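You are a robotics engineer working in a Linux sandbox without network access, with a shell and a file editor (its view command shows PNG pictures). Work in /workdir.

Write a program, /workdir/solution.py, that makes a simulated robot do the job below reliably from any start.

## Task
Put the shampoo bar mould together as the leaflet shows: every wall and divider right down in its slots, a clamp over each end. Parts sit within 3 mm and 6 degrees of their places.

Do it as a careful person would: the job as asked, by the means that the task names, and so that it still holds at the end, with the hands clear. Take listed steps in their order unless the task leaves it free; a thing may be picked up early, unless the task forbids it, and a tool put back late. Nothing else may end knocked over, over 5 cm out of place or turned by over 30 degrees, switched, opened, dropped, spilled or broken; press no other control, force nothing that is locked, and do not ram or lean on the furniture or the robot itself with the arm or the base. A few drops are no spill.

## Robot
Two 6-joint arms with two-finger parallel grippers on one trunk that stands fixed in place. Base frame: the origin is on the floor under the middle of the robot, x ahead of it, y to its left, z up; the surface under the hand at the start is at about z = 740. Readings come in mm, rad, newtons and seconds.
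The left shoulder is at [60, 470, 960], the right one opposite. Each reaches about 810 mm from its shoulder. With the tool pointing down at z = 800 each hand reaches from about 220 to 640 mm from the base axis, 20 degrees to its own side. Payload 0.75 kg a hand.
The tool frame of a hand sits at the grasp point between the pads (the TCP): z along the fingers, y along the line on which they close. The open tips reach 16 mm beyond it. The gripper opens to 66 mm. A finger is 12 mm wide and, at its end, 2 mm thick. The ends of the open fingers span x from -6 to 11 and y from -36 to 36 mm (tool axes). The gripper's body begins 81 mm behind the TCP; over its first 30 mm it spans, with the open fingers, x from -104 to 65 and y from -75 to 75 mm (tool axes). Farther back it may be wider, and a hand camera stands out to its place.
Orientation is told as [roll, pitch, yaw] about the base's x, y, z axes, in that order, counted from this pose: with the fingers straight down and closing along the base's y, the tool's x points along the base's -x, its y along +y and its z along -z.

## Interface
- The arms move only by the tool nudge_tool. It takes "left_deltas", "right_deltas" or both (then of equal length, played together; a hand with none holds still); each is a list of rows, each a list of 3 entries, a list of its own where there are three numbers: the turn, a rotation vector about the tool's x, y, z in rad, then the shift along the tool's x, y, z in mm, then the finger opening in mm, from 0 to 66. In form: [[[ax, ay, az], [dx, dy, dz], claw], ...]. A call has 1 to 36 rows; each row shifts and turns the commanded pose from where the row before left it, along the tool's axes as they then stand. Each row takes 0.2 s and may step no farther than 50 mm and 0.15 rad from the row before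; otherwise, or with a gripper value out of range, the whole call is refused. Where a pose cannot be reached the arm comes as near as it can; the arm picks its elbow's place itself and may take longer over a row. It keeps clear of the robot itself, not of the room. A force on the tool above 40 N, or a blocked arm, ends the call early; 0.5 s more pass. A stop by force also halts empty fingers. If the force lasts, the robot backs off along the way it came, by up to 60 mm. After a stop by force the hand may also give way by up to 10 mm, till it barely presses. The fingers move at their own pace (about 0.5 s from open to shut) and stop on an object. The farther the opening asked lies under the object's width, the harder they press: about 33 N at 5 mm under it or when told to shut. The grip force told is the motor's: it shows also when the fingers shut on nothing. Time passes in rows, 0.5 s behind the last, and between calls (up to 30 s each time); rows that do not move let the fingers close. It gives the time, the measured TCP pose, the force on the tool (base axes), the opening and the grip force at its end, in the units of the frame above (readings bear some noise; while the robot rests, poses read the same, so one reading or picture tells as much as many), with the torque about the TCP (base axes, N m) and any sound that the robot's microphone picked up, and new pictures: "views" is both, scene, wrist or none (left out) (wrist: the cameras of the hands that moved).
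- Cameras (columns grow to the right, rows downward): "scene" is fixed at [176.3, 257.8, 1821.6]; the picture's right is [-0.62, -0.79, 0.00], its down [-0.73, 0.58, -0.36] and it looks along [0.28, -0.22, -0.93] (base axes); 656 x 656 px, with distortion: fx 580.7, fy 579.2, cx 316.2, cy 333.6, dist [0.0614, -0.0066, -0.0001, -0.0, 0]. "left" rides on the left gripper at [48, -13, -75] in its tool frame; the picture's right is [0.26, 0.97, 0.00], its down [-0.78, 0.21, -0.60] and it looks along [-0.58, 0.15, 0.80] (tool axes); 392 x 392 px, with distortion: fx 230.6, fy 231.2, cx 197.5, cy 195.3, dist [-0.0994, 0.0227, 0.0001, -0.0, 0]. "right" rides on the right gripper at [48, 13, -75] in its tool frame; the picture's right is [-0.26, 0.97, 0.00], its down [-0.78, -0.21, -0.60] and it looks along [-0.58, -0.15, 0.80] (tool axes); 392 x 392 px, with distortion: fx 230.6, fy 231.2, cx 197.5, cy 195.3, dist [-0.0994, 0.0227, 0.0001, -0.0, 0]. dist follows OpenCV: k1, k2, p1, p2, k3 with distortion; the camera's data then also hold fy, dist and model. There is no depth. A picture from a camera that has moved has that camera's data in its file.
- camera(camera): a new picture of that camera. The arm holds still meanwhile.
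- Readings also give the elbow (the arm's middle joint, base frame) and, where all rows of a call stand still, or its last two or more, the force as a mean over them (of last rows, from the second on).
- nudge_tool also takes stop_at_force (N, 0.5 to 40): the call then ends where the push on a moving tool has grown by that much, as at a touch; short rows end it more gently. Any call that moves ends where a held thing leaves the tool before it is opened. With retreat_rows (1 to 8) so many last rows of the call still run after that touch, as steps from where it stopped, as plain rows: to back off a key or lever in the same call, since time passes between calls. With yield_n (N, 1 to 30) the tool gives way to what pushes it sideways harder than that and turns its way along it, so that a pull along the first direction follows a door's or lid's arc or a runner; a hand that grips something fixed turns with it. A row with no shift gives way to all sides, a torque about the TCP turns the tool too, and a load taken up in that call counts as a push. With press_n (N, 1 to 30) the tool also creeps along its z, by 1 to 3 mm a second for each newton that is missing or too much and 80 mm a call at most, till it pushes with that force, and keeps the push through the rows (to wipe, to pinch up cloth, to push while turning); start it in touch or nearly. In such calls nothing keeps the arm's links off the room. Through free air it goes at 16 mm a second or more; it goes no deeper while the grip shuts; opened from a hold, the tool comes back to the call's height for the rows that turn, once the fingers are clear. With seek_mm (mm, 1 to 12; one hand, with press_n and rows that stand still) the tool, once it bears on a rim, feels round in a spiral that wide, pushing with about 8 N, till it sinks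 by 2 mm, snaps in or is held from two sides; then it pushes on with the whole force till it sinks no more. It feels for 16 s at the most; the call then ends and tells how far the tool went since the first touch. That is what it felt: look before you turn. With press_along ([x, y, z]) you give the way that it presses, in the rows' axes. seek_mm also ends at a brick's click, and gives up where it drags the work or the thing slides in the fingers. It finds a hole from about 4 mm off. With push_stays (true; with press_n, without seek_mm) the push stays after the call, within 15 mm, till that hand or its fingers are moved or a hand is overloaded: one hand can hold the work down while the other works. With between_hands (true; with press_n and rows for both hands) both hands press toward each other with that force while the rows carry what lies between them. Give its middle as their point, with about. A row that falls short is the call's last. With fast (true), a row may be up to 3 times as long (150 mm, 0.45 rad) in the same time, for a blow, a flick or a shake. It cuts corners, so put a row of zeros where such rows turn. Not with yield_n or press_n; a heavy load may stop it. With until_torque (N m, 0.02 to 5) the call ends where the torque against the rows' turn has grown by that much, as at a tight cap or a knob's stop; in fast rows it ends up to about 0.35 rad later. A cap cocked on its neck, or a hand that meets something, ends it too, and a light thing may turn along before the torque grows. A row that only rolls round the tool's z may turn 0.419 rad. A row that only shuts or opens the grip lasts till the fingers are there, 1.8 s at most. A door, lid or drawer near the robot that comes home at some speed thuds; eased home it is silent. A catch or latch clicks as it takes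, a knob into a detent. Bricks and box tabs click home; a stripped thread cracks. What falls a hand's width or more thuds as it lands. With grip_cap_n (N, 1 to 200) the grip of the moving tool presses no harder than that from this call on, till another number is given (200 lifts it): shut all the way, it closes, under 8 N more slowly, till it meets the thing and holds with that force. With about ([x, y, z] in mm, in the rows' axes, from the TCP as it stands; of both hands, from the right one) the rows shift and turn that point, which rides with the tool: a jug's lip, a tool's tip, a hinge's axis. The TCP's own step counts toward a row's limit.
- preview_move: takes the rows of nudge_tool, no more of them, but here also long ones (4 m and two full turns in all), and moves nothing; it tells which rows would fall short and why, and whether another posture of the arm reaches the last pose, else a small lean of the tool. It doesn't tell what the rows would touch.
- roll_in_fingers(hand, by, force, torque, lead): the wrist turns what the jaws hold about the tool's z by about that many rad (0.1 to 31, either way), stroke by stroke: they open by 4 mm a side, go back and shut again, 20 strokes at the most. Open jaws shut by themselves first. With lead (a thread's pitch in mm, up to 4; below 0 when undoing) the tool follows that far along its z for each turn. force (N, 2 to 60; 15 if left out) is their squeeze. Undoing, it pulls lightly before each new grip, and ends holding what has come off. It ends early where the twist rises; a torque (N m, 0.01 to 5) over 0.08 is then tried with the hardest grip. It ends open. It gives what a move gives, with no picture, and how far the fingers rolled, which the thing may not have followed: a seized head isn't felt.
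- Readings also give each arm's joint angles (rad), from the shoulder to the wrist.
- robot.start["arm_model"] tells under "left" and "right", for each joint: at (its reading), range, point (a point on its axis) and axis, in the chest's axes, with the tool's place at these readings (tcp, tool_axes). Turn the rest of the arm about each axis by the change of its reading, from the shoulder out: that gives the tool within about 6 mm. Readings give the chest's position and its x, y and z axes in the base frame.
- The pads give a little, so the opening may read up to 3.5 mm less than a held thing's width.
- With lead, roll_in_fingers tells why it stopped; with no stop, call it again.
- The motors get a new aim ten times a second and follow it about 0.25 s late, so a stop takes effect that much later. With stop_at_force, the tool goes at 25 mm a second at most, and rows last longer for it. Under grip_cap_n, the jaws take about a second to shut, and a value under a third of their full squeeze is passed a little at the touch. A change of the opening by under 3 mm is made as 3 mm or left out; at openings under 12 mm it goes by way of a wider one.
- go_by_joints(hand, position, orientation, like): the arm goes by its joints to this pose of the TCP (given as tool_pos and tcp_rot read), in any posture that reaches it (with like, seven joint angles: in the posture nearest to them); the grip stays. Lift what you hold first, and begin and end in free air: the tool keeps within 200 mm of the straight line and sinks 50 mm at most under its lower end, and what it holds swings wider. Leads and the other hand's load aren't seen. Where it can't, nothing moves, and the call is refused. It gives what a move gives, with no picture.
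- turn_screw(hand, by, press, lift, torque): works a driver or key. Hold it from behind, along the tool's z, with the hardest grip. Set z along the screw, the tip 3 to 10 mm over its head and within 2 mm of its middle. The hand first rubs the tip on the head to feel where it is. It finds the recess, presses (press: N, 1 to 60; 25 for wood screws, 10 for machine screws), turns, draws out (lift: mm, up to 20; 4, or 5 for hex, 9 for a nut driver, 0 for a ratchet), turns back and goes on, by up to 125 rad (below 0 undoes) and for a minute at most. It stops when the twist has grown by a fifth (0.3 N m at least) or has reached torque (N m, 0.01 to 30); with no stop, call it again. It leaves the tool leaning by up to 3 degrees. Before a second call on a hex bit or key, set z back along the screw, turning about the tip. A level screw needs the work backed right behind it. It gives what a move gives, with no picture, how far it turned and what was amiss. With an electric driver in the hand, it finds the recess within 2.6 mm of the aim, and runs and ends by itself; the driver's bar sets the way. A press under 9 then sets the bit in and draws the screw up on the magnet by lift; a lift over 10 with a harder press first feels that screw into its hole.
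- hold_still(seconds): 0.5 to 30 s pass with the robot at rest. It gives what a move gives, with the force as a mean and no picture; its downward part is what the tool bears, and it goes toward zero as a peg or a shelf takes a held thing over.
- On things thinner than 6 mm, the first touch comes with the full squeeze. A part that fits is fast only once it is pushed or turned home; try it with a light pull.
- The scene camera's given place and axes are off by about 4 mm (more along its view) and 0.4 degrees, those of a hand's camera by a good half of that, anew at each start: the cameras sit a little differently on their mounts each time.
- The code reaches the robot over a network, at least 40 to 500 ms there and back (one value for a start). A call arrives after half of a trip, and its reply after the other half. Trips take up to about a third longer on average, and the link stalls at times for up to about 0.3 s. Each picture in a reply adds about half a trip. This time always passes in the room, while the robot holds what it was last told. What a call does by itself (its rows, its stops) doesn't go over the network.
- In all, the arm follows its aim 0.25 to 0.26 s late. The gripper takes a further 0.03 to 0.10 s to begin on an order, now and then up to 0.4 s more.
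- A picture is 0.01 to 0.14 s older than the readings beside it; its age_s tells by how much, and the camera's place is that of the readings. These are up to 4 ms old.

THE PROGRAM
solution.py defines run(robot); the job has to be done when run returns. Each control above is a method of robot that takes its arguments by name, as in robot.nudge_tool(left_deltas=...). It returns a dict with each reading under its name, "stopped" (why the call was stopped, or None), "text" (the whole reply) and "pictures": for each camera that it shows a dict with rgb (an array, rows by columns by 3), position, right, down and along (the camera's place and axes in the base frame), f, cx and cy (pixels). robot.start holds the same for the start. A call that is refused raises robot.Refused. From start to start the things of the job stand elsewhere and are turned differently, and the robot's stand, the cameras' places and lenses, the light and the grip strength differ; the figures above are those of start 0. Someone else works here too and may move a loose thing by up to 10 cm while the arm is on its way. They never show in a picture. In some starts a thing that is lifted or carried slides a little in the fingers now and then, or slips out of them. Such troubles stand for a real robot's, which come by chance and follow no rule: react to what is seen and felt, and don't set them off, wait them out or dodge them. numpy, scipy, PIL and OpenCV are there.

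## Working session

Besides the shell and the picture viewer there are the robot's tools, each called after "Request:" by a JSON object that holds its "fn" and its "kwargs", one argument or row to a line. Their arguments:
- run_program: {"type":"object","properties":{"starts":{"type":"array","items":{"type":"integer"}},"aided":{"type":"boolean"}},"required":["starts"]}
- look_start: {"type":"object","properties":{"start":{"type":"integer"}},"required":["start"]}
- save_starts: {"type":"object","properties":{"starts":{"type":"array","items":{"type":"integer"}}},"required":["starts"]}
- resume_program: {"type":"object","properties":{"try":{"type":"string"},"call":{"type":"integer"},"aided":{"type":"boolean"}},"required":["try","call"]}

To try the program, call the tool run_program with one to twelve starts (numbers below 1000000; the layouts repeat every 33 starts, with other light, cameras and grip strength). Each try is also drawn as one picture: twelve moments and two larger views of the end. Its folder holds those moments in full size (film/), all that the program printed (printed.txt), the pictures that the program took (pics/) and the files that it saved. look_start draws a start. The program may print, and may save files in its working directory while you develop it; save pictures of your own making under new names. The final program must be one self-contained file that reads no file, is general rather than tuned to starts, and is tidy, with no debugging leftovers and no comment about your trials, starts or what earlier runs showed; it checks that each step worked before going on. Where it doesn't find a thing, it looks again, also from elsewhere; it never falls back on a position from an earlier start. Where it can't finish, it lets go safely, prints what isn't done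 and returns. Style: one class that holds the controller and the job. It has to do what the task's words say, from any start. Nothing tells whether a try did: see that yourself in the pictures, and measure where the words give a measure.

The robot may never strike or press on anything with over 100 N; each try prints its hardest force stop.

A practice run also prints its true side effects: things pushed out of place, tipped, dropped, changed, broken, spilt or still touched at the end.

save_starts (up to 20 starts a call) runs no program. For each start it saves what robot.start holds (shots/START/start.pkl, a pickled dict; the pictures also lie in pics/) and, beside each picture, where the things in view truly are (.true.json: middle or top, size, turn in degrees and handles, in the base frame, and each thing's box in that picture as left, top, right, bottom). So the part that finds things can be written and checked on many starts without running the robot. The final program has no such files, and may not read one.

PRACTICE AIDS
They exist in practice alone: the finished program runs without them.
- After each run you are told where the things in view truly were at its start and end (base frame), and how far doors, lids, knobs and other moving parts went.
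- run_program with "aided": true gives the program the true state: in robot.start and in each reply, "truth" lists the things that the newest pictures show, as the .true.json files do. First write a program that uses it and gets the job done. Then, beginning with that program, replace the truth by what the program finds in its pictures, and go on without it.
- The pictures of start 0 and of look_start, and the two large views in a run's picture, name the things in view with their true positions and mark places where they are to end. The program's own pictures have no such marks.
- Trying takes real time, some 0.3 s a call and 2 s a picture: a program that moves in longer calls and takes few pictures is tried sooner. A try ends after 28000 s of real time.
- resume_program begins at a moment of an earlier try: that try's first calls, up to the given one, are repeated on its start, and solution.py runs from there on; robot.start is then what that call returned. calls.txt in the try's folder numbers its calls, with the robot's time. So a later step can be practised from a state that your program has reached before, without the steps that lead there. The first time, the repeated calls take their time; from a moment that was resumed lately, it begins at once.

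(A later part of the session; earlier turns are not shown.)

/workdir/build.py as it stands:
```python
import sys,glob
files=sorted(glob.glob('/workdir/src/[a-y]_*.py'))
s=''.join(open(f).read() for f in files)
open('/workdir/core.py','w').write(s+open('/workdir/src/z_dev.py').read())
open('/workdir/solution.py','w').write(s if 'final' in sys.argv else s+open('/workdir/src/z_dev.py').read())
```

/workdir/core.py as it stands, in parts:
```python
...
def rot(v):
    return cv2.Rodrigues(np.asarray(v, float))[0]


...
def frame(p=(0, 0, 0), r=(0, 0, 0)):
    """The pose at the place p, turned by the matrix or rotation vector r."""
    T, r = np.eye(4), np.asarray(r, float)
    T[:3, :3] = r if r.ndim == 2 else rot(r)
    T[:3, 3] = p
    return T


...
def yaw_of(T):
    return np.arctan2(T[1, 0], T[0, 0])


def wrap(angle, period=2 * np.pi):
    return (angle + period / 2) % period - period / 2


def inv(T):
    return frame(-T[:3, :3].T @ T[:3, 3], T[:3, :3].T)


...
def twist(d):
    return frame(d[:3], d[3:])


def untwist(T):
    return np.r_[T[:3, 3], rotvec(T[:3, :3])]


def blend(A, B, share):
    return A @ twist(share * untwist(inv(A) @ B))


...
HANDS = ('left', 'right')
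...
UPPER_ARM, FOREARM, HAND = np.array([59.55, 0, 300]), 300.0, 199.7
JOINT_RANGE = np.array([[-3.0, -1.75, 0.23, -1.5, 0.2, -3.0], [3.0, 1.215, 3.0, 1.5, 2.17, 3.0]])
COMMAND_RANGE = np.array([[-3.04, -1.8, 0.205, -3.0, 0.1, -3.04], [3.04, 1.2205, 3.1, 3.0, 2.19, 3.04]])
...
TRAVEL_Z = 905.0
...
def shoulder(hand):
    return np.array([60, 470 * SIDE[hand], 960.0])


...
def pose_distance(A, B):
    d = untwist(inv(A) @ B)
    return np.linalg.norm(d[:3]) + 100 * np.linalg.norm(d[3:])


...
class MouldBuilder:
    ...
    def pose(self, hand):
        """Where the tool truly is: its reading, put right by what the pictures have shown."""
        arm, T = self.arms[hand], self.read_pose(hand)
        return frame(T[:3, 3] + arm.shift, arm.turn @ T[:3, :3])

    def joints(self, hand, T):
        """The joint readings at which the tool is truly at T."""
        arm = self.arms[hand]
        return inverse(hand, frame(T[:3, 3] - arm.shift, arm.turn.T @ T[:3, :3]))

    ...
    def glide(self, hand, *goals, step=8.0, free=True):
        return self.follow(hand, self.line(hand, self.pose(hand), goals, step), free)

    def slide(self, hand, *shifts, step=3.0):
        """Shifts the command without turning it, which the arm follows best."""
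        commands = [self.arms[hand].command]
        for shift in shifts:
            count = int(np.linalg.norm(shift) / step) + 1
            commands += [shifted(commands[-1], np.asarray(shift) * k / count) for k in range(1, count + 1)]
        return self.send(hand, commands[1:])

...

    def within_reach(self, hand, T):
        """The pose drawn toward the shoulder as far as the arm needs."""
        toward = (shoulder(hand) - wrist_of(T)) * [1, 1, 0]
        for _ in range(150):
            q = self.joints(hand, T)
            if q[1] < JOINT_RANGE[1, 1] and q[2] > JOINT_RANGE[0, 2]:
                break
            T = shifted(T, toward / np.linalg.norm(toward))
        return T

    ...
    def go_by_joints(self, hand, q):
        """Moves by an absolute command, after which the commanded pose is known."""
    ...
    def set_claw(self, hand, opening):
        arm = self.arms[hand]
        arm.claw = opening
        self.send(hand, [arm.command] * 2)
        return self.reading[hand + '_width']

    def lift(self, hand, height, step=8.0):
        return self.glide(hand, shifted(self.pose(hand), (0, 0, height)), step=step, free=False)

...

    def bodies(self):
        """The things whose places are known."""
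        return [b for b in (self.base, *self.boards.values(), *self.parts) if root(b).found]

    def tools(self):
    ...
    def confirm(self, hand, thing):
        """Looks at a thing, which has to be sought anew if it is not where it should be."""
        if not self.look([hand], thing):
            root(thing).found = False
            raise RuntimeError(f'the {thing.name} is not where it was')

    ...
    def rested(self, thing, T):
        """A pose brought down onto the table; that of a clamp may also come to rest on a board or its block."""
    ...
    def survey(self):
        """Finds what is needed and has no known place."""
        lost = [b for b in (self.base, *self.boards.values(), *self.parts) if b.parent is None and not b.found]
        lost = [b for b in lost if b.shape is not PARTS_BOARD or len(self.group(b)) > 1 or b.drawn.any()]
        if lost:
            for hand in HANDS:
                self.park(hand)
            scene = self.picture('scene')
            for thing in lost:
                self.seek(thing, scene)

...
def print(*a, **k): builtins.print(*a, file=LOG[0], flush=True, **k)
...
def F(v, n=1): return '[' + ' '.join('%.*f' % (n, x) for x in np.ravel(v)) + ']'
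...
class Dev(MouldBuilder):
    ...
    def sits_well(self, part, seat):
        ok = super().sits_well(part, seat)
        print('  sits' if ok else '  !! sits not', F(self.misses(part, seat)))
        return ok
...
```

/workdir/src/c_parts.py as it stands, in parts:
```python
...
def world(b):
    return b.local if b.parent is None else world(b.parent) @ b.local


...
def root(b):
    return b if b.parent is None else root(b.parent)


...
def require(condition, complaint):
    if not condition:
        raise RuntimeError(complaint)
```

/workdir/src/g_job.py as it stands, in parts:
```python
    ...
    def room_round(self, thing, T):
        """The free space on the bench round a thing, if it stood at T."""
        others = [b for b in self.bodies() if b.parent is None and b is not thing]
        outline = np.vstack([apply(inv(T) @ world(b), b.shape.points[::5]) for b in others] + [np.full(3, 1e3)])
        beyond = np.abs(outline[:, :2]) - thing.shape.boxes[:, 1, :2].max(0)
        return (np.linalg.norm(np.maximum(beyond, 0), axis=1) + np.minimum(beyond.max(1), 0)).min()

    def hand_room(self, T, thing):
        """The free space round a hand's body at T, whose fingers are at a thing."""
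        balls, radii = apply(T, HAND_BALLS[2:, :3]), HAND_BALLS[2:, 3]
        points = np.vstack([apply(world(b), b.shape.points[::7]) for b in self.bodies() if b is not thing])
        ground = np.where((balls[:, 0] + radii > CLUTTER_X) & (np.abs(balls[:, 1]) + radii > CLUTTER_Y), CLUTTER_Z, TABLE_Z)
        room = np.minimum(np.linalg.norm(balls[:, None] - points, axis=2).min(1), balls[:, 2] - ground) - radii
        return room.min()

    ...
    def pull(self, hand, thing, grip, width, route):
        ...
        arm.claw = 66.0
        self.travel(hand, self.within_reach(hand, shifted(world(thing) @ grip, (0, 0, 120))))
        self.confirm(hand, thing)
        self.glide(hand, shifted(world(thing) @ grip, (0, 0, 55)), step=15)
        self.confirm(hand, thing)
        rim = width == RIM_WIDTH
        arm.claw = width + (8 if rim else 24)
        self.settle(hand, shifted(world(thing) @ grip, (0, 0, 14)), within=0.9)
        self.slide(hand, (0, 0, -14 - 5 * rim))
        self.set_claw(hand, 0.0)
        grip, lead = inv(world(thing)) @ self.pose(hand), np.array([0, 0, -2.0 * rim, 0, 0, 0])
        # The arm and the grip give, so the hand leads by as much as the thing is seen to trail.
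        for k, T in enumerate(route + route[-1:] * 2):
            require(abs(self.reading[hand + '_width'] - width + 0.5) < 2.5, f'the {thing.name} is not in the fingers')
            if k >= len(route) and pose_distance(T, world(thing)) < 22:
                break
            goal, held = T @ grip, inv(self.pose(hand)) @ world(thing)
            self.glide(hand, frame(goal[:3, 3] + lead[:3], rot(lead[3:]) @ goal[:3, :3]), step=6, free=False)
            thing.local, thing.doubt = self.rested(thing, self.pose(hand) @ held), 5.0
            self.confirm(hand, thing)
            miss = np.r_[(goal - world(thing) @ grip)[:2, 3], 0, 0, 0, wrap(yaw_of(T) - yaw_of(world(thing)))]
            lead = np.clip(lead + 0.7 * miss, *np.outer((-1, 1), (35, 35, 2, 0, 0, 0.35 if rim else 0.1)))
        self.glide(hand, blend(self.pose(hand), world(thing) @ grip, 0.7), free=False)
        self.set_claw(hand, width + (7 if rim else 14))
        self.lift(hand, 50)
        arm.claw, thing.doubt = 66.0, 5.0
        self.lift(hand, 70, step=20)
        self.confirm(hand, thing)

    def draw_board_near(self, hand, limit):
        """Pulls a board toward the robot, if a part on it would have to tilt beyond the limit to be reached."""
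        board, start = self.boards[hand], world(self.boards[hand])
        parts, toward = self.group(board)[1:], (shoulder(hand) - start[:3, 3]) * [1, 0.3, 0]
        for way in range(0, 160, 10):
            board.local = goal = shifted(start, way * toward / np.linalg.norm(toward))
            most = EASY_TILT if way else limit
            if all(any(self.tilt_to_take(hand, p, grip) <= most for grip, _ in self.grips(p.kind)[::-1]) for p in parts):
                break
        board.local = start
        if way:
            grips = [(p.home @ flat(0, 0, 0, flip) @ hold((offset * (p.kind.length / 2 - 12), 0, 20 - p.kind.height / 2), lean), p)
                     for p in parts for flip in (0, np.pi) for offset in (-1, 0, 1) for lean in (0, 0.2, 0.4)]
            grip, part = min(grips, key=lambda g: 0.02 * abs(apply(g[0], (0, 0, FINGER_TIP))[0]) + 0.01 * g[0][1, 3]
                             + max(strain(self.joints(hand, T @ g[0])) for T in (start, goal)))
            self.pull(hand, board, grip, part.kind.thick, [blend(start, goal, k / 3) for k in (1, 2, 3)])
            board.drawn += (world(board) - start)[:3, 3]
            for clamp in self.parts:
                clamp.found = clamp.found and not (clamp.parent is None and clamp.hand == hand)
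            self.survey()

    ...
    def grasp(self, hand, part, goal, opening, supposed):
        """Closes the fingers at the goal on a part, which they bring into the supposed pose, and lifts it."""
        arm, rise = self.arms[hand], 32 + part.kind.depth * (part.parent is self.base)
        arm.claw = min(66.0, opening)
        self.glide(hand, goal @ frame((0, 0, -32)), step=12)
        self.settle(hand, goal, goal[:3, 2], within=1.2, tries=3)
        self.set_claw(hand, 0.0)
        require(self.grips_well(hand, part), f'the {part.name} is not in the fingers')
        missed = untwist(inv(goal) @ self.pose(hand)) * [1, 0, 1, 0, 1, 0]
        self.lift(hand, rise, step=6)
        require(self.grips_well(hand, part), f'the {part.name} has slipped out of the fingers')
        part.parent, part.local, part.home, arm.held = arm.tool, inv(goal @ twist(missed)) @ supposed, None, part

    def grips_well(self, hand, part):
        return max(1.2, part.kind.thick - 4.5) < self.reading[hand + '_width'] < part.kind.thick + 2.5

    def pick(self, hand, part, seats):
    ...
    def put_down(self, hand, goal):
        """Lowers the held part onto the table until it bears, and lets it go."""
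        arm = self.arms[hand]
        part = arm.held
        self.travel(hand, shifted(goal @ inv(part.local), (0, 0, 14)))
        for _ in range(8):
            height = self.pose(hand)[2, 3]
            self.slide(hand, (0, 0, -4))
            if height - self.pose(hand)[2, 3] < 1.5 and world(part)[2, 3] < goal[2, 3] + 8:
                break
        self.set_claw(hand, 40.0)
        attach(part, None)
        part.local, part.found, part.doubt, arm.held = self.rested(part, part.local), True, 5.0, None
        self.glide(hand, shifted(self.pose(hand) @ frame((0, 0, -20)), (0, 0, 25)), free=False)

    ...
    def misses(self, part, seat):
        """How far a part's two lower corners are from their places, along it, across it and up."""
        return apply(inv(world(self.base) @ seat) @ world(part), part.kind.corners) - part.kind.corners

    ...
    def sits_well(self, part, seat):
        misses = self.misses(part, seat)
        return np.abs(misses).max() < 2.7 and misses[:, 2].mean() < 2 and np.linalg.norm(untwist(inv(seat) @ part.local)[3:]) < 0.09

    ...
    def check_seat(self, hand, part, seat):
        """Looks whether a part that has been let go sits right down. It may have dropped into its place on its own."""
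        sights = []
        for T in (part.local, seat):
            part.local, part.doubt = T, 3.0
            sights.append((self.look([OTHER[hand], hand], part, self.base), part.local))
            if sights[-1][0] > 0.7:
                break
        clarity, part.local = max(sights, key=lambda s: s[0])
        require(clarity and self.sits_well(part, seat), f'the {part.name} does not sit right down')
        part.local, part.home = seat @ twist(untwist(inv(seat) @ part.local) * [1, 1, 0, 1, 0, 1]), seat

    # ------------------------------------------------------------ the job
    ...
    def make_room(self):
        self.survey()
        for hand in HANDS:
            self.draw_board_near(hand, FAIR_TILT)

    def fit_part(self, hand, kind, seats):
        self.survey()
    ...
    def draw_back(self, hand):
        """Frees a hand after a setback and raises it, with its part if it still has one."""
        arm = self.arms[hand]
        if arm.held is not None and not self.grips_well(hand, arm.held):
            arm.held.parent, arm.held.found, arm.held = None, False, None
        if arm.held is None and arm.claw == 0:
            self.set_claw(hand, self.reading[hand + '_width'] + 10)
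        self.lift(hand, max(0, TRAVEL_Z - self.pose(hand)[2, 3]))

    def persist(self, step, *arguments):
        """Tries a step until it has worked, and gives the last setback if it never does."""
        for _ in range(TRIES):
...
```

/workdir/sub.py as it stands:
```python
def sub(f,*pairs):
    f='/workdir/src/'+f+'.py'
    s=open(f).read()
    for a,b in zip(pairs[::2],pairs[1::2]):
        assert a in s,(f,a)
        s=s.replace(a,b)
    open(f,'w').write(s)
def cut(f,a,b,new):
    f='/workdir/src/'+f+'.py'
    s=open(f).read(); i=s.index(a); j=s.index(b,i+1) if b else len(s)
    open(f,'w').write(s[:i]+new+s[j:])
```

```bash
cd /workdir && cat > p3.py <<'EOF'
from sub import *
cut('g_job', "        self.slide(hand, (0, 0, -14 - 5 * rim))", "        self.glide(hand, blend(self.pose(hand), world(thing) @ grip, 0.7)", '''        self.slide(hand, (0, 0, -14 - 5 * rim))
        self.set_claw(hand, 0.0)
        require(self.grips_well(hand, width), f'the {thing.name} is not in the fingers')
        grip, lead = inv(world(thing)) @ self.pose(hand), np.array([0, 0, -2.0 * rim, 0, 0, 0])
        # The arm and the grip give, so the hand leads by as much as the thing is seen to trail.
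        for k, T in enumerate(route + route[-1:] * 2):
            if k >= len(route) and pose_distance(T, world(thing)) < 22:
                break
            goal, held = T @ grip, inv(self.pose(hand)) @ world(thing)
            self.glide(hand, frame(goal[:3, 3] + lead[:3], rot(lead[3:]) @ goal[:3, :3]), step=6, free=False)
            require(self.grips_well(hand, width), f'the {thing.name} has slipped out of the fingers')
            thing.local, thing.doubt = self.rested(thing, self.pose(hand) @ held), 5.0
            self.confirm(hand, thing)
            miss = np.r_[(goal - world(thing) @ grip)[:2, 3], 0, 0, 0, wrap(yaw_of(T) - yaw_of(world(thing)))]
            lead = np.clip(lead + 0.7 * miss, *np.outer((-1, 1), (35, 35, 2, 0, 0, 0.35 if rim else 0.1)))
''')
sub('g_job', """    def grips_well(self, hand, part):
        return max(1.2, part.kind.thick - 4.5) < self.reading[hand + '_width'] < part.kind.thick + 2.5
""", """    def grips_well(self, hand, width):
        return max(1.2, width - 4.5) < self.reading[hand + '_width'] < width + 2.5
""", "self.grips_well(hand, part)", "self.grips_well(hand, part.kind.thick)",
"self.grips_well(hand, arm.held)", "self.grips_well(hand, arm.held.kind.thick)",
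"(shoulder(hand) - start[:3, 3]) * [1, 0.3, 0]", "(shoulder(hand) - start[:3, 3]) * [1, 1, 0]",
"""        for _ in range(8):
            height = self.pose(hand)[2, 3]
            self.slide(hand, (0, 0, -4))
            if height - self.pose(hand)[2, 3] < 1.5 and world(part)[2, 3] < goal[2, 3] + 8:
                break
""", """        self.slide(hand, (0, 0, -7))
        weight = self.reading[hand + '_contact_force'][2]
        for _ in range(7):
            height = self.pose(hand)[2, 3]
            self.slide(hand, (0, 0, -2.5))
            sunk, push = height - self.pose(hand)[2, 3], self.reading[hand + '_contact_force'][2] - weight
            if push > 10 or sunk < 1 and world(part)[2, 3] < goal[2, 3] + 6:
                break
""",
"""        return np.abs(misses).max() < 2.7 and misses[:, 2].mean() < 2""",
"""        return (np.abs(misses) < (7, 2.7, 2.7)).all() and misses[:, 2].mean() < 2""",
"""            if sights[-1][0] > 0.7:
                break
""", """            if sights[-1][0] > 0.7 and self.sits_well(part, seat):
                break
""",
"""        part.local, part.home = seat @ twist(untwist(inv(seat) @ part.local) * [1, 1, 0, 1, 0, 1]), seat
""", """        play = np.array([1, 2.7, 0, 0.09, 0, 0.09])
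        part.local, part.home = seat @ twist(np.clip(untwist(inv(seat) @ part.local), -play, play)), seat
""",
"""        self.lift(hand, max(0, TRAVEL_Z - self.pose(hand)[2, 3]))
""", """        self.lift(hand, max(0, TRAVEL_Z - self.pose(hand)[2, 3]))
        if not arm.command_known and self.pose(hand)[2, 3] > TRAVEL_Z - 30:
            self.go_by_joints(hand, self.joints(hand, self.within_reach(hand, self.pose(hand), 0.1)))
""",
"""                for hand in HANDS:
                    self.draw_back(hand)
""", """                for hand in HANDS:
                    self.draw_back(hand)
                self.base.found = False
""")
sub('e_motion', """    def within_reach(self, hand, T):""", """    def within_reach(self, hand, T, room=0.0):""",
"if q[1] < JOINT_RANGE[1, 1] and q[2] > JOINT_RANGE[0, 2]:", "if q[1] + room < JOINT_RANGE[1, 1] and q[2] - room > JOINT_RANGE[0, 2]:")
sub('b_arm', "[-3.0, -1.75, 0.23, -1.5, 0.2, -3.0]", "[-3.0, -1.75, 0.4, -1.5, 0.2, -3.0]")
sub('z_dev', """        print('  sits' if ok else '  !! sits not', F(self.misses(part, seat)))""", """        if self.shot != getattr(self, 'sat', 0): print('  sits' if ok else '  !! sits not', F(self.misses(part, seat)))
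        self.sat = self.shot""")
EOF
python p3.py && python build.py; cat sm.py
```

```text
import sys,glob,re
# sm.py run start [-v | -q]: view of a log (-q: only trouble and steps; -v: all)
for f in sorted(glob.glob('runs/%03d_start%s/log.txt'%(int(sys.argv[1]),sys.argv[2].replace('all','*')))):
    print('#####',f)
    for l in open(f):
        l=l.rstrip()
        if '-v' not in sys.argv: l=l.split(' #')[0]
        if '-q' in sys.argv and not re.search(r'!!|FAIL|== end|Not done|== stand|== pull \w+ board|Error',l): continue
        print(l[:400 if '-v' in sys.argv else 170])
```

```bash
cd /workdir && cat > p4.py <<'EOF'
from sub import *
sub('g_job', """        others = [b for b in self.bodies() if b.parent is None and b is not thing]""", """        others = [b for b in self.things() if b.parent is None and b is not thing]""",
"""for b in self.bodies() if b is not thing])""", """for b in self.things() if b is not thing])""")
sub('f_find', '''    def bodies(self):
        """The things whose places are known."""
        return [b for b in (self.base, *self.boards.values(), *self.parts) if root(b).found]
''', '''    def things(self):
        return [self.base, *self.boards.values(), *self.parts]

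    def bodies(self):
        """The things whose places are known."""
        return [b for b in self.things() if root(b).found]
''', "for b in (self.base, *self.boards.values(), *self.parts) if b.parent is None", "for b in self.things() if b.parent is None")
EOF
python p4.py && python build.py && ls runs | grep -E '^0(1[5-9]|2)' | grep -v png | tr '\n' ' '
```

```text
015_start4 016_start4 016_start5 016_start7 017_start4 017_start5 017_start7 018_start1 018_start10 019_start1 019_start10 020_start1 020_start10 020_start18 020_start19 020_start3 020_start9 021_start1 021_start10 021_start18 021_start19 021_start20 021_start3 
```

Request:
{"fn": "run_program", "kwargs": {
  "starts": [109,118,117,104,106,110,111,112,113,114,115,116],
  "aided": true
}}

```text
start 109: the program ran to its end; ended at 1102 s after 631 calls; force stops 0; side effects: none; picture: runs/022_start109/film.png
truly, at the start (base frame, mm): mould base middle [528.0, 114.0, 752.0], turned -7.0 degrees; mould side middle [552.0, 383.0, 780.0], turned -86.0 degrees; mould end middle [705.0, -163.0, 774.0], turned -90.0 degrees; mould clamp middle [505.0, -235.0, 774.0], turned -90.0 degrees; mould side middle [617.0, 387.0, 780.0], turned -86.0 degrees; mould end middle [705.0, -307.0, 774.0], turned -90.0 degrees; mould clamp middle [407.0, 393.0, 767.0], turned -13.0 degrees; long divider middle [687.0, 392.0, 774.0], turned -86.0 degrees; short divider middle [570.0, -163.0, 780.0], turned -90.0 degrees; short divider middle [570.0, -307.0, 780.0], turned -90.0 degrees; short divider middle [635.0, -163.0, 780.0], turned -90.0 degrees; short divider middle [635.0, -307.0, 780.0], turned -90.0 degrees; parts board middle [605.0, -235.0, 759.0], turned -90.0 degrees
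truly, at the end (base frame, mm): mould base middle [360.0, 59.0, 752.0], turned -53.0 degrees; mould side middle [405.0, 92.0, 783.0], turned 127.0 degrees; mould end middle [297.0, 143.0, 789.0], turned -143.0 degrees; mould clamp middle [423.0, -25.0, 810.0], turned -144.0 degrees; mould side middle [315.0, 25.0, 783.0], turned -53.0 degrees; mould clamp middle [297.0, 142.0, 810.0], turned -143.0 degrees; long divider middle [361.0, 58.0, 789.0], turned -53.0 degrees; short divider middle [397.0, 10.0, 795.0], turned -143.0 degrees; short divider middle [373.0, 42.0, 795.0], turned 37.0 degrees; short divider middle [349.0, 74.0, 795.0], turned -143.0 degrees; short divider middle [324.0, 106.0, 795.0], turned 37.0 degrees

start 118: the program ran to its end; ended at 1158 s after 621 calls; force stops 0; side effects: none; picture: runs/022_start118/film.png
truly, at the start (base frame, mm): mould base middle [491.0, -3.0, 752.0], turned 161.0 degrees; mould side middle [520.0, 275.0, 780.0], turned -90.0 degrees; mould end middle [655.0, -276.0, 774.0], turned -93.0 degrees; mould clamp middle [422.0, -321.0, 771.0], turned 46.0 degrees; mould side middle [585.0, 275.0, 780.0], turned -90.0 degrees; mould end middle [646.0, -420.0, 774.0], turned -93.0 degrees; mould clamp middle [438.0, 324.0, 773.0], turned -36.0 degrees; long divider middle [655.0, 275.0, 774.0], turned -90.0 degrees; short divider middle [520.0, -269.0, 780.0], turned -93.0 degrees; short divider middle [512.0, -413.0, 780.0], turned -93.0 degrees; short divider middle [585.0, -272.0, 780.0], turned -93.0 degrees; short divider middle [577.0, -416.0, 780.0], turned -93.0 degrees; parts board middle [551.0, -343.0, 759.0], turned -93.0 degrees; parts board middle [555.0, 275.0, 759.0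], turned -90.0 degrees
truly, at the end (base frame, mm): mould base middle [345.0, 2.0, 752.0], turned 122.0 degrees; mould side middle [392.0, 31.0, 783.0], turned 122.0 degrees; mould end middle [290.0, 91.0, 789.0], turned -148.0 degrees; mould clamp middle [515.0, -22.0, 747.0], turned 81.0 degrees; mould side middle [297.0, -27.0, 783.0], turned -58.0 degrees; mould end middle [400.0, -88.0, 789.0], turned 32.0 degrees; mould clamp middle [438.0, 324.0, 773.0], turned -36.0 degrees; long divider middle [345.0, 2.0, 789.0], turned -58.0 degrees; short divider middle [376.0, -49.0, 795.0], turned 32.0 degrees; short divider middle [355.0, -15.0, 795.0], turned 32.0 degrees; short divider middle [335.0, 19.0, 795.0], turned 32.0 degrees; short divider middle [313.0, 53.0, 795.0], turned 32.0 degrees

start 117: the program ran to its end; ended at 331 s after 103 calls; force stops 0; side effects: none; picture: runs/022_start117/film.png
truly, at the start (base frame, mm): mould base middle [515.0, -44.0, 752.0], turned 28.0 degrees; mould side middle [504.0, 263.0, 780.0], turned -97.0 degrees; mould end middle [649.0, -268.0, 774.0], turned -89.0 degrees; mould clamp middle [374.0, -386.0, 763.0], turned -82.0 degrees; mould side middle [569.0, 256.0, 780.0], turned -97.0 degrees; mould end middle [652.0, -412.0, 774.0], turned -89.0 degrees; mould clamp middle [457.0, 379.0, 756.0], turned 119.0 degrees; long divider middle [639.0, 248.0, 774.0], turned -97.0 degrees; short divider middle [514.0, -270.0, 780.0], turned -89.0 degrees; short divider middle [517.0, -414.0, 780.0], turned -89.0 degrees; short divider middle [579.0, -269.0, 780.0], turned -89.0 degrees; short divider middle [582.0, -413.0, 780.0], turned -89.0 degrees; parts board middle [551.0, -342.0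, 759.0], turned -89.0 degrees; teal t-shirt middle [556.0, -618.0, 776.0], its own corners (two of the hem, then the upper outer ends) [[569.0, -700.0, 746.0], [552.0, -631.0, 745.0], [660.0, -571.0, 745.0], [481.0, -675.0, 745.0]], the middle of its top edge [581.0, -540.0, 750.0], 19% lying open; parts board middle [539.0, 259.0, 759.0], turned -97.0 degrees; laundry tub middle [565.0, -626.0, 782.0], turned -90.0 degrees
truly, at the end (base frame, mm): mould base middle [515.0, -44.0, 752.0], turned 28.0 degrees; mould side middle [504.0, 263.0, 780.0], turned -97.0 degrees; mould end middle [649.0, -268.0, 774.0], turned -89.0 degrees; mould clamp middle [374.0, -386.0, 763.0], turned -82.0 degrees; mould side middle [569.0, 256.0, 780.0], turned -97.0 degrees; mould end middle [652.0, -412.0, 774.0], turned -89.0 degrees; mould clamp middle [457.0, 379.0, 756.0], turned 119.0 degrees; long divider middle [639.0, 248.0, 774.0], turned -97.0 degrees; short divider middle [514.0, -270.0, 780.0], turned -89.0 degrees; short divider middle [517.0, -414.0, 780.0], turned -89.0 degrees; short divider middle [579.0, -269.0, 780.0], turned -89.0 degrees; short divider middle [582.0, -413.0, 780.0], turned -89.0 degrees

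start 104: the program ran to its end; ended at 252 s after 155 calls; force stops 1, the hardest at 40 N; side effects: none; picture: runs/022_start104/film.png
truly, at the start (base frame, mm): mould base middle [589.0, 77.0, 752.0], turned -87.0 degrees; mould side middle [520.0, 375.0, 780.0], turned -90.0 degrees; mould end middle [655.0, -163.0, 774.0], turned -90.0 degrees; mould clamp middle [367.0, -219.0, 763.0], turned -70.0 degrees; mould side middle [585.0, 375.0, 780.0], turned -90.0 degrees; mould end middle [655.0, -307.0, 774.0], turned -90.0 degrees; mould clamp middle [355.0, 378.0, 763.0], turned 153.0 degrees; long divider middle [655.0, 375.0, 774.0], turned -90.0 degrees; short divider middle [520.0, -163.0, 780.0], turned -90.0 degrees; short divider middle [520.0, -307.0, 780.0], turned -90.0 degrees; short divider middle [585.0, -163.0, 780.0], turned -90.0 degrees; short divider middle [585.0, -307.0, 780.0], turned -90.0 degrees; parts board middle [555.0, -235.0, 759.0], turned -90.0 degrees; parts board middle [555.0, 375.0, 759.0], turned -90.0 degrees
truly, at the end (base frame, mm): mould base middle [321.0, 99.0, 752.0], turned -71.0 degrees; mould side middle [520.0, 375.0, 780.0], turned -90.0 degrees; mould end middle [655.0, -163.0, 774.0], turned -90.0 degrees; mould clamp middle [367.0, -219.0, 763.0], turned -70.0 degrees; mould side middle [585.0, 375.0, 780.0], turned -90.0 degrees; mould end middle [655.0, -307.0, 774.0], turned -90.0 degrees; mould clamp middle [355.0, 378.0, 763.0], turned 153.0 degrees; long divider middle [655.0, 375.0, 774.0], turned -90.0 degrees; short divider middle [520.0, -163.0, 780.0], turned -90.0 degrees; short divider middle [520.0, -307.0, 780.0], turned -90.0 degrees; short divider middle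 [585.0, -163.0, 780.0], turned -90.0 degrees; short divider middle [585.0, -307.0, 780.0], turned -90.0 degrees

start 106: the program ran to its end; ended at 822 s after 493 calls; force stops 0; side effects: none; picture: runs/022_start106/film.png
truly, at the start (base frame, mm): mould base middle [518.0, 42.0, 752.0], turned -169.0 degrees; mould side middle [524.0, 381.0, 780.0], turned -89.0 degrees; mould end middle [652.0, -186.0, 774.0], turned -91.0 degrees; mould clamp middle [353.0, -225.0, 763.0], turned -161.0 degrees; mould side middle [589.0, 382.0, 780.0], turned -89.0 degrees; mould end middle [650.0, -330.0, 774.0], turned -91.0 degrees; mould clamp middle [392.0, 446.0, 763.0], turned 101.0 degrees; long divider middle [659.0, 383.0, 774.0], turned -89.0 degrees; short divider middle [517.0, -184.0, 780.0], turned -91.0 degrees; short divider middle [515.0, -328.0, 780.0], turned -91.0 degrees; short divider middle [582.0, -185.0, 780.0], turned -91.0 degrees; short divider middle [580.0, -329.0, 780.0], turned -91.0 degrees; parts board middle [551.0, -256.0, 759.0], turned -91.0 degrees
truly, at the end (base frame, mm): mould base middle [357.0, 50.0, 752.0], turned 126.0 degrees; mould side middle [403.0, 83.0, 783.0], turned 126.0 degrees; mould end middle [295.0, 135.0, 789.0], turned -144.0 degrees; mould clamp middle [420.0, -34.0, 810.0], turned -144.0 degrees; mould side middle [312.0, 18.0, 783.0], turned -54.0 degrees; mould end middle [420.0, -34.0, 789.0], turned 36.0 degrees; mould clamp middle [296.0, 133.0, 810.0], turned 37.0 degrees; long divider middle [358.0, 51.0, 789.0], turned -54.0 degrees; short divider middle [393.0, 2.0, 795.0], turned 36.0 degrees; short divider middle [369.0, 34.0, 795.0], turned 36.0 degrees;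 short divider middle [346.0, 66.0, 795.0], turned -144.0 degrees; short divider middle [322.0, 99.0, 795.0], turned 36.0 degrees

start 110: the program ran to its end; ended at 239 s after 108 calls; force stops 0; side effects: none; picture: runs/022_start110/film.png
truly, at the start (base frame, mm): mould base middle [486.0, -11.0, 752.0], turned 159.0 degrees; mould side middle [517.0, 305.0, 780.0], turned -90.0 degrees; mould end middle [651.0, -282.0, 774.0], turned -92.0 degrees; mould clamp middle [427.0, -380.0, 773.0], turned -168.0 degrees; mould side middle [582.0, 305.0, 780.0], turned -90.0 degrees; mould end middle [646.0, -426.0, 774.0], turned -92.0 degrees; mould clamp middle [388.0, 376.0, 767.0], turned 32.0 degrees; long divider middle [652.0, 305.0, 774.0], turned -90.0 degrees; short divider middle [516.0, -278.0, 780.0], turned -92.0 degrees; short divider middle [511.0, -422.0, 780.0], turned -92.0 degrees; short divider middle [581.0, -280.0, 780.0], turned -92.0 degrees; short divider middle [576.0, -424.0, 780.0], turned -92.0 degrees; parts board middle [549.0, -351.0, 759.0], turned -92.0 degrees; parts board middle [552.0, 305.0, 759.0], turned -90.0 degrees; teal t-shirt middle [556.0, -618.0, 776.0], its own corners (two of the hem, then the upper outer ends) [[569.0, -700.0, 746.0], [552.0, -631.0, 745.0], [660.0, -571.0, 745.0], [481.0, -675.0, 745.0]], the middle of its top edge [581.0, -540.0, 750.0], 19% lying open; laundry tub middle [565.0, -626.0, 782.0], turned -90.0 degrees
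truly, at the end (base frame, mm): mould base middle [446.0, -14.0, 752.0], turned 148.0 degrees; mould side middle [517.0, 305.0, 780.0], turned -90.0 degrees; mould end middle [651.0, -282.0, 774.0], turned -92.0 degrees; mould clamp middle [427.0, -380.0, 773.0], turned -168.0 degrees; mould side middle [582.0, 305.0, 780.0], turned -90.0 degrees; mould end middle [646.0, -426.0, 774.0], turned -92.0 degrees; mould clamp middle [388.0, 376.0, 767.0], turned 32.0 degrees; long divider middle [652.0, 305.0, 774.0], turned -90.0 degrees; short divider middle [516.0, -278.0, 780.0], turned -92.0 degrees; short divider middle [511.0, -422.0, 780.0], turned -92.0 degrees; short divider middle [581.0, -280.0, 780.0], turned -92.0 degrees; short divider middle [576.0, -424.0, 780.0], turned -92.0 degrees

start 111: the program ran to its end; ended at 699 s after 461 calls; force stops 1, the hardest at 40 N; side effects: none; picture: runs/022_start111/film.png
truly, at the start (base frame, mm): mould base middle [504.0, 15.0, 752.0], turned -150.0 degrees; mould side middle [514.0, 327.0, 780.0], turned -87.0 degrees; mould end middle [648.0, -211.0, 774.0], turned -88.0 degrees; mould clamp middle [371.0, -342.0, 767.0], turned -163.0 degrees; mould side middle [579.0, 330.0, 780.0], turned -87.0 degrees; mould end middle [652.0, -355.0, 774.0], turned -88.0 degrees; mould clamp middle [431.0, 407.0, 767.0], turned -97.0 degrees; long divider middle [649.0, 333.0, 774.0], turned -87.0 degrees; short divider middle [513.0, -215.0, 780.0], turned -88.0 degrees; short divider middle [517.0, -359.0, 780.0], turned -88.0 degrees; short divider middle [578.0, -214.0, 780.0], turned -88.0 degrees; short divider middle [582.0, -357.0, 780.0], turned -88.0 degrees; parts board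 middle [550.0, -286.0, 759.0], turned -88.0 degrees; parts board middle [549.0, 328.0, 759.0], turned -87.0 degrees; teal t-shirt middle [556.0, -568.0, 776.0], its own corners (two of the hem, then the upper outer ends) [[569.0, -650.0, 746.0], [552.0, -581.0, 745.0], [660.0, -521.0, 745.0], [481.0, -625.0, 745.0]], the middle of its top edge [581.0, -490.0, 750.0], 19% lying open; laundry tub middle [565.0, -576.0, 782.0], turned -90.0 degrees
truly, at the end (base frame, mm): mould base middle [375.0, 24.0, 752.0], turned 136.0 degrees; mould side middle [414.0, 64.0, 783.0], turned 136.0 degrees; mould end middle [300.0, 98.0, 789.0], turned -134.0 degrees; mould clamp middle [449.0, -49.0, 810.0], turned -134.0 degrees; mould side middle [336.0, -16.0, 783.0], turned -44.0 degrees; mould end middle [451.0, -49.0, 789.0], turned 46.0 degrees; mould clamp middle [301.0, 96.0, 810.0], turned -134.0 degrees; long divider middle [376.0, 24.0, 789.0], turned -44.0 degrees; short divider middle [419.0, -18.0, 795.0], turned 46.0 degrees; short divider middle [390.0, 10.0, 795.0], turned 46.0 degrees; short divider middle [361.0, 38.0, 795.0], turned -134.0 degrees; short divider middle [333.0, 66.0, 795.0], turned 46.0 degrees

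start 112: the program ran to its end; ended at 837 s after 527 calls; force stops 0; side effects: none; picture: runs/022_start112/film.png
truly, at the start (base frame, mm): mould base middle [539.0, 14.0, 752.0], turned 10.0 degrees; mould side middle [495.0, 290.0, 780.0], turned -88.0 degrees; mould end middle [657.0, -265.0, 774.0], turned -93.0 degrees; mould clamp middle [430.0, -352.0, 772.0], turned -27.0 degrees; mould side middle [560.0, 293.0, 780.0], turned -88.0 degrees; mould end middle [650.0, -409.0, 774.0], turned -93.0 degrees; mould clamp middle [359.0, 279.0, 763.0], turned -83.0 degrees; long divider middle [629.0, 296.0, 774.0], turned -88.0 degrees; short divider middle [522.0, -258.0, 780.0], turned -93.0 degrees; short divider middle [515.0, -402.0, 780.0], turned -93.0 degrees; short divider middle [587.0, -262.0, 780.0], turned -93.0 degrees; short divider middle [580.0, -405.0, 780.0], turned -93.0 degrees; parts board middle [554.0, -332.0, 759.0], turned -93.0 degrees; teal t-shirt middle [556.0, -618.0, 776.0], its own corners (two of the hem, then the upper outer ends) [[569.0, -700.0, 746.0], [552.0, -631.0, 745.0], [660.0, -571.0, 745.0], [481.0, -675.0, 745.0]], the middle of its top edge [581.0, -540.0, 750.0], 19% lying open; laundry tub middle [565.0, -626.0, 782.0], turned -90.0 degrees; parts board middle [530.0, 292.0, 759.0], turned -88.0 degrees
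truly, at the end (base frame, mm): mould base middle [360.0, -1.0, 752.0], turned -57.0 degrees; mould side middle [408.0, 30.0, 783.0], turned 123.0 degrees; mould end middle [304.0, 87.0, 789.0], turned -147.0 degrees; mould clamp middle [418.0, -89.0, 810.0], turned -147.0 degrees; mould side middle [314.0, -31.0, 783.0], turned -57.0 degrees; mould end middle [418.0, -89.0, 789.0], turned 33.0 degrees; mould clamp middle [304.0, 86.0, 810.0], turned -146.0 degrees; long divider middle [361.0, -2.0, 789.0], turned -57.0 degrees; short divider middle [393.0, -52.0, 795.0], turned 33.0 degrees; short divider middle [372.0, -18.0, 795.0], turned 33.0 degrees; short divider middle [350.0, 16.0, 795.0], turned -147.0 degrees; short divider middle [328.0, 49.0, 795.0], turned 33.0 degrees

start 113: the program ran to its end; ended at 866 s after 524 calls; force stops 0; side effects: none; picture: runs/022_start113/film.png
truly, at the start (base frame, mm): mould base middle [540.0, -39.0, 752.0], turned 164.0 degrees; mould side middle [509.0, 288.0, 780.0], turned -86.0 degrees; mould end middle [647.0, -283.0, 774.0], turned -89.0 degrees; mould clamp middle [384.0, -323.0, 767.0], turned 127.0 degrees; mould side middle [574.0, 292.0, 780.0], turned -86.0 degrees; mould end middle [651.0, -427.0, 774.0], turned -89.0 degrees; mould clamp middle [415.0, 317.0, 767.0], turned -103.0 degrees; long divider middle [644.0, 296.0, 774.0], turned -86.0 degrees; short divider middle [513.0, -287.0, 780.0], turned -89.0 degrees; short divider middle [516.0, -431.0, 780.0], turned -89.0 degrees; short divider middle [577.0, -285.0, 780.0], turned -89.0 degrees; short divider middle [581.0, -429.0, 780.0], turned -89.0 degrees; parts board middle [549.0, -358.0, 759.0], turned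 -89.0 degrees; teal t-shirt middle [556.0, -618.0, 776.0], its own corners (two of the hem, then the upper outer ends) [[569.0, -700.0, 746.0], [552.0, -631.0, 745.0], [660.0, -571.0, 745.0], [481.0, -675.0, 745.0]], the middle of its top edge [581.0, -540.0, 750.0], 19% lying open; laundry tub middle [565.0, -626.0, 782.0], turned -90.0 degrees; parts board middle [544.0, 290.0, 759.0], turned -86.0 degrees
truly, at the end (base frame, mm): mould base middle [367.0, -9.0, 752.0], turned 140.0 degrees; mould side middle [403.0, 34.0, 783.0], turned 140.0 degrees; mould end middle [287.0, 58.0, 789.0], turned -130.0 degrees; mould clamp middle [448.0, -78.0, 810.0], turned 49.0 degrees; mould side middle [331.0, -52.0, 783.0], turned -40.0 degrees; mould end middle [447.0, -77.0, 789.0], turned 50.0 degrees; mould clamp middle [287.0, 57.0, 810.0], turned -130.0 degrees; long divider middle [368.0, -10.0, 789.0], turned -40.0 degrees; short divider middle [413.0, -48.0, 795.0], turned 50.0 degrees; short divider middle [383.0, -22.0, 795.0], turned 50.0 degrees; short divider middle [352.0, 3.0, 795.0], turned 50.0 degrees; short divider middle [322.0, 29.0, 795.0], turned 50.0 degrees

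start 114: the program ran to its end; ended at 774 s after 437 calls; force stops 0; side effects: none; picture: runs/022_start114/film.png
truly, at the start (base frame, mm): mould base middle [493.0, 62.0, 752.0], turned 150.0 degrees; mould side middle [520.0, 375.0, 780.0], turned -90.0 degrees; mould end middle [655.0, -163.0, 774.0], turned -90.0 degrees; mould clamp middle [381.0, -281.0, 767.0], turned 35.0 degrees; mould side middle [585.0, 375.0, 780.0], turned -90.0 degrees; mould end middle [655.0, -307.0, 774.0], turned -90.0 degrees; mould clamp middle [394.0, 442.0, 763.0], turned 85.0 degrees; long divider middle [655.0, 375.0, 774.0], turned -90.0 degrees; short divider middle [520.0, -163.0, 780.0], turned -90.0 degrees; short divider middle [520.0, -307.0, 780.0], turned -90.0 degrees; short divider middle [585.0, -163.0, 780.0], turned -90.0 degrees; short divider middle [585.0, -307.0, 780.0], turned -90.0 degrees; parts board middle [555.0, -235.0, 759.0], turned -90.0 degrees; parts board middle [555.0, 375.0, 759.0], turned -90.0 degrees; teal t-shirt middle [556.0, -518.0, 776.0], its own corners (two of the hem, then the upper outer ends) [[570.0, -600.0, 746.0], [552.0, -531.0, 745.0], [660.0, -471.0, 745.0], [481.0, -575.0, 745.0]], the middle of its top edge [581.0, -440.0, 750.0], 19% lying open
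truly, at the end (base frame, mm): mould base middle [360.0, 63.0, 752.0], turned 127.0 degrees; mould side middle [406.0, 96.0, 783.0], turned 127.0 degrees; mould end middle [298.0, 147.0, 789.0], turned -143.0 degrees; mould clamp middle [422.0, -20.0, 810.0], turned 37.0 degrees; mould side middle [316.0, 29.0, 783.0], turned -53.0 degrees; mould end middle [424.0, -22.0, 789.0], turned 37.0 degrees; mould clamp middle [297.0, 147.0, 810.0], turned 36.0 degrees; long divider middle [362.0, 62.0, 789.0], turned -54.0 degrees; short divider middle [397.0, 14.0, 795.0], turned 37.0 degrees; short divider middle [373.0, 46.0, 795.0], turned 37.0 degrees; short divider middle [349.0, 78.0, 795.0], turned -143.0 degrees; short divider middle [325.0, 111.0, 795.0], turned 37.0 degrees

start 115: the program ran to its end; ended at 945 s after 587 calls; force stops 0; side effects: none; picture: runs/022_start115/film.png
truly, at the start (base frame, mm): mould base middle [498.0, 15.0, 752.0], turned -164.0 degrees; mould side middle [520.0, 325.0, 780.0], turned -90.0 degrees; mould end middle [655.0, -213.0, 774.0], turned -90.0 degrees; mould clamp middle [414.0, -278.0, 771.0], turned -171.0 degrees; mould side middle [585.0, 325.0, 780.0], turned -90.0 degrees; mould end middle [655.0, -357.0, 774.0], turned -90.0 degrees; mould clamp middle [422.0, 385.0, 767.0], turned 58.0 degrees; long divider middle [655.0, 325.0, 774.0], turned -90.0 degrees; short divider middle [520.0, -213.0, 780.0], turned -90.0 degrees; short divider middle [520.0, -357.0, 780.0], turned -90.0 degrees; short divider middle [585.0, -213.0, 780.0], turned -90.0 degrees; short divider middle [585.0, -357.0, 780.0], turned -90.0 degrees; parts board middle [555.0, 325.0, 759.0], turned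 -90.0 degrees
truly, at the end (base frame, mm): mould base middle [366.0, 23.0, 752.0], turned 125.0 degrees; mould side middle [412.0, 54.0, 783.0], turned 125.0 degrees; mould end middle [306.0, 109.0, 789.0], turned -145.0 degrees; mould clamp middle [426.0, -64.0, 810.0], turned -145.0 degrees; mould side middle [320.0, -9.0, 783.0], turned -55.0 degrees; mould end middle [426.0, -64.0, 789.0], turned 35.0 degrees; mould clamp middle [306.0, 108.0, 810.0], turned 35.0 degrees; long divider middle [366.0, 22.0, 789.0], turned -55.0 degrees; short divider middle [400.0, -27.0, 795.0], turned 35.0 degrees; short divider middle [378.0, 6.0, 795.0], turned 35.0 degrees; short divider middle [355.0, 39.0, 795.0], turned -145.0 degrees; short divider middle [332.0, 71.0, 795.0], turned 35.0 degrees

start 116: the program ran to its end; ended at 783 s after 478 calls; force stops 0; side effects: none; picture: runs/022_start116/film.png
truly, at the start (base frame, mm): mould base middle [554.0, -28.0, 752.0], turned -96.0 degrees; mould side middle [514.0, 290.0, 780.0], turned -95.0 degrees; mould end middle [655.0, -263.0, 774.0], turned -90.0 degrees; mould clamp middle [397.0, -319.0, 767.0], turned -131.0 degrees; mould side middle [579.0, 285.0, 780.0], turned -95.0 degrees; mould end middle [655.0, -407.0, 774.0], turned -90.0 degrees; mould clamp middle [416.0, 356.0, 771.0], turned -27.0 degrees; long divider middle [649.0, 280.0, 774.0], turned -95.0 degrees; short divider middle [520.0, -263.0, 780.0], turned -90.0 degrees; short divider middle [520.0, -407.0, 780.0], turned -90.0 degrees; short divider middle [585.0, -263.0, 780.0], turned -90.0 degrees; short divider middle [585.0, -407.0, 780.0], turned -90.0 degrees; parts board middle [549.0, 288.0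, 759.0], turned -95.0 degrees; parts board middle [555.0, -335.0, 759.0], turned -90.0 degrees
truly, at the end (base frame, mm): mould base middle [356.0, -3.0, 752.0], turned -56.0 degrees; mould side middle [403.0, 28.0, 783.0], turned 124.0 degrees; mould end middle [298.0, 84.0, 789.0], turned -146.0 degrees; mould clamp middle [415.0, -90.0, 810.0], turned -146.0 degrees; mould side middle [310.0, -34.0, 783.0], turned -56.0 degrees; mould end middle [416.0, -90.0, 789.0], turned 34.0 degrees; mould clamp middle [298.0, 85.0, 810.0], turned -146.0 degrees; long divider middle [357.0, -4.0, 789.0], turned -56.0 degrees; short divider middle [391.0, -53.0, 795.0], turned 34.0 degrees; short divider middle [368.0, -20.0, 795.0], turned 34.0 degrees; short divider middle [346.0, 13.0, 795.0], turned 34.0 degrees; short divider middle [324.0, 47.0, 795.0], turned 34.0 degrees
```

```bash
cd /workdir && python sm.py 22 all -q | cut -c1-150 | awk '/#####/{n=0} {n++; if(n<=14 || /== end|Not done/) print}'; grep -hoE '^  in[0-9] \w+' runs/022*/log.txt | sort | uniq -c
```

```text
##### runs/022_start104/log.txt
  !! SETBACK the base has slipped out of the fingers t 99.6 L 23 l w 21.2 z 781 r w 65.9 z 969
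  !! SETBACK the base has slipped out of the fingers t 139.0 L 32 l w 21.2 z 777 r w 65.9 z 968
  !! SETBACK the base has slipped out of the fingers t 177.6 L 41 l w 20.8 z 777 r w 65.9 z 968
  !! stop left [302 41 784] t 204.8 ): the force on the tool passed its limit at 40 N  []
  !! SETBACK the base is not in the fingers t 204.8 L 44 l w 8.0 z 784 r w 65.9 z 968
  !! SETBACK the base has slipped out of the fingers t 241.7 L 52 l w 19.5 z 776 r w 65.9 z 968
Not done, as the base has slipped out of the fingers: side wall, side wall, end wall, end wall, long divider, short divider, short divider, short divi
== end t 251.9 fitted 0
##### runs/022_start106/log.txt
  !! SETBACK the base is not in the fingers t 66.0 L 11 l w 0.0 z 780 r w 66.0 z 968
  !! SETBACK the base has slipped out of the fingers t 108.1 L 19 l w 21.6 z 768 r w 66.0 z 967
  !! NOT IN1 end near [-1.2 1.0 49.8] far [-1.1 1.0 55.3] F [-4 -7 5]
  !! NOT IN1 end near [-1.5 -2.5 50.1] far [-1.2 -2.2 58.8] F [-4 -15 4]
== end t 822.2 fitted 11
##### runs/022_start109/log.txt
== pull right board [600.2 -231.2] -90 -> [554.5 -251.4] -90 room [-55 -70 -86]
  !! SETBACK the base has slipped out of the fingers t 126.7 L 21 l w 18.5 z 775 r w 66.0 z 973
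  !! SETBACK the base has slipped out of the fingers t 170.0 L 27 l w 18.9 z 775 r w 66.0 z 975
  !! SETBACK the base has slipped out of the fingers t 219.6 L 35 l w 19.9 z 775 r w 66.0 z 975
  !! NOT IN3 end near [0.5 -2.2 50.0] far [0.5 -2.4 51.3] F [0 3 2]
  !! NOT IN2 end near [-1.1 -0.7 50.2] far [-1.1 -1.2 51.3] F [1 6 2]
  !! NOT IN2 end near [0.7 -3.3 50.1] far [0.7 -3.7 50.4] F [1 6 5]
  !! NOT IN2 end near [-0.1 -2.1 54.0] far [-0.1 -2.2 55.0] F [-1 -2 3]
== pull right board [551.4 -245.8] -90 -> [600.8 -230.1] -90 room [46 51 57]
== end t 1102.3 fitted 11
##### runs/022_start110/log.txt
  !! SETBACK the base has slipped out of the fingers t 90.2 L 17 l w 18.5 z 774 r w 66.1 z 976
  !! SETBACK the base is not in the fingers t 126.2 L 20 l w 0.0 z 781 r w 66.1 z 977
  !! SETBACK the base is not in the fingers t 157.5 L 23 l w 0.0 z 781 r w 66.1 z 977
  !! SETBACK the base is not in the fingers t 188.9 L 26 l w 0.0 z 781 r w 66.1 z 978
  !! SETBACK the base is not in the fingers t 226.1 L 29 l w 0.0 z 781 r w 66.1 z 978
Not done, as the base is not in the fingers: side wall, side wall, end wall, end wall, long divider, short divider, short divider, short divider, shor
== end t 239.2 fitted 0
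##### runs/022_start111/log.txt
  !! SETBACK the base has slipped out of the fingers t 65.2 L 12 l w 18.4 z 776 r w 66.0 z 973
  !! stop left [460 59 775] t 91.9 ): the force on the tool passed its limit at 40 N  []
  !! SETBACK the base has slipped out of the fingers t 111.0 L 22 l w 19.4 z 783 r w 66.0 z 973
  !! NOT IN1 long near [-1.8 0.2 49.5] far [-1.8 -1.6 50.0] F [-2 4 9]
== end t 699.4 fitted 11
##### runs/022_start112/log.txt
  !! SETBACK the base has slipped out of the fingers t 73.5 L 15 l w 18.4 z 776 r w 66.0 z 977
  !! SETBACK the base has slipped out of the fingers t 110.2 L 21 l w 18.6 z 776 r w 66.0 z 978
  !! NOT IN1 clamp near [1.0 5.3 11.8] far [1.2 -1.5 14.0] F [2 2 3]
  !! sits not [-2.4 -7.1 0.4 -3.3 -6.6 16.0]
  !! sits not [0.9 -5.0 -3.8 -2.4 -5.5 25.9]
  !! SETBACK the clamp does not sit right down t 752.0 L 106 l w 28.0 z 879 r w 65.6 z 969
== end t 837.2 fitted 11
##### runs/022_start113/log.txt
  !! SETBACK the base is not in the fingers t 64.5 L 11 l w 0.0 z 780 r w 66.0 z 975
  !! SETBACK the base has slipped out of the fingers t 104.8 L 18 l w 18.4 z 772 r w 66.0 z 977
  !! SETBACK the base has slipped out of the fingers t 152.9 L 26 l w 18.8 z 772 r w 66.0 z 978
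  !! SETBACK the base has slipped out of the fingers t 196.8 L 35 l w 19.4 z 772 r w 66.0 z 978
  !! NOT IN1 short near [1.3 0.0 48.8] far [1.3 0.2 49.2] F [0 3 10]
== end t 865.8 fitted 11
##### runs/022_start114/log.txt
  !! SETBACK the base has slipped out of the fingers t 85.2 L 18 l w 18.2 z 774 r w 66.0 z 977
== end t 773.7 fitted 11
##### runs/022_start115/log.txt
  !! SETBACK the base has slipped out of the fingers t 64.5 L 12 l w 22.1 z 774 r w 66.0 z 974
  !! SETBACK the base has slipped out of the fingers t 103.7 L 18 l w 18.2 z 774 r w 66.0 z 975
  !! SETBACK the base has slipped out of the fingers t 134.6 L 22 l w 19.7 z 774 r w 66.0 z 975
  !! SETBACK the base has slipped out of the fingers t 174.6 L 30 l w 19.3 z 774 r w 66.0 z 976
  !! stop left [410 390 889] t 769.1 e tool; the commanded pose is now the measured one []
  !! SETBACK the left arm was stopped on its way t 769.1 L 105 l w 0.0 z 889 r w 66.0 z 961
== stand up left
== end t 945.0 fitted 11
##### runs/022_start116/log.txt
  !! SETBACK the base has slipped out of the fingers t 75.4 L 16 l w 66.0 z 971 r w 18.3 z 771
  !! SETBACK the base has slipped out of the fingers t 107.4 L 21 l w 18.3 z 783 r w 28.2 z 970
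  !! stop left [343 -39 783] t 109.2 None [" arm can't take that pose from this posture; short by 0.0 mm and 0.105 rad)"]
  !! SETBACK the base is not in the fingers t 137.6 L 24 l w 0.0 z 785 r w 28.2 z 971
== end t 782.7 fitted 11
##### runs/022_start117/log.txt
  !! SETBACK the base is not in the fingers t 73.1 L 11 l w 0.0 z 782 r w 65.9 z 975
  !! SETBACK the base is not in the fingers t 133.0 L 14 l w 0.0 z 812 r w 65.9 z 976
  !! SETBACK the base is not in the fingers t 196.4 L 17 l w 0.0 z 807 r w 65.9 z 977
  !! SETBACK the base is not in the fingers t 259.2 L 20 l w 0.0 z 810 r w 65.9 z 977
  !! SETBACK the base is not in the fingers t 318.0 L 23 l w 0.0 z 809 r w 65.9 z 977
Not done, as the base is not in the fingers: side wall, side wall, end wall, end wall, long divider, short divider, short divider, short divider, shor
== end t 330.7 fitted 0
##### runs/022_start118/log.txt
  !! NOT IN3 side near [-1.0 -1.3 6.2] far [-0.9 -0.8 10.6] F [-3 5 0]
  !! stop right [397 -89 870] t 732.9 e tool; the commanded pose is now the measured one []
  !! SETBACK the clamp has slipped out of the fingers t 738.9 L 89 l w 65.6 z 989 r w 0.0 z 861
  !! SETBACK the clamp is not to be found t 842.3 L 111 l w 65.6 z 971 r w 65.9 z 883
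  !! SETBACK the clamp is not to be found t 941.2 L 133 l w 65.6 z 971 r w 65.9 z 886
  !! SETBACK the clamp is not to be found t 1042.3 L 155 l w 65.6 z 971 r w 65.9 z 886
  !! SETBACK the clamp is not to be found t 1145.4 L 177 l w 65.6 z 971 r w 65.9 z 886
Not done, as the clamp is not to be found: clamp, clamp
== end t 1157.9 fitted 9
     16   in1 clamp
     15   in1 end
      2   in1 long
     28   in1 short
     10   in1 side
      1   in2 clamp
      3   in2 end
      6   in2 long
      7   in2 short
      8   in2 side
      1   in3 long
      1   in3 short
```

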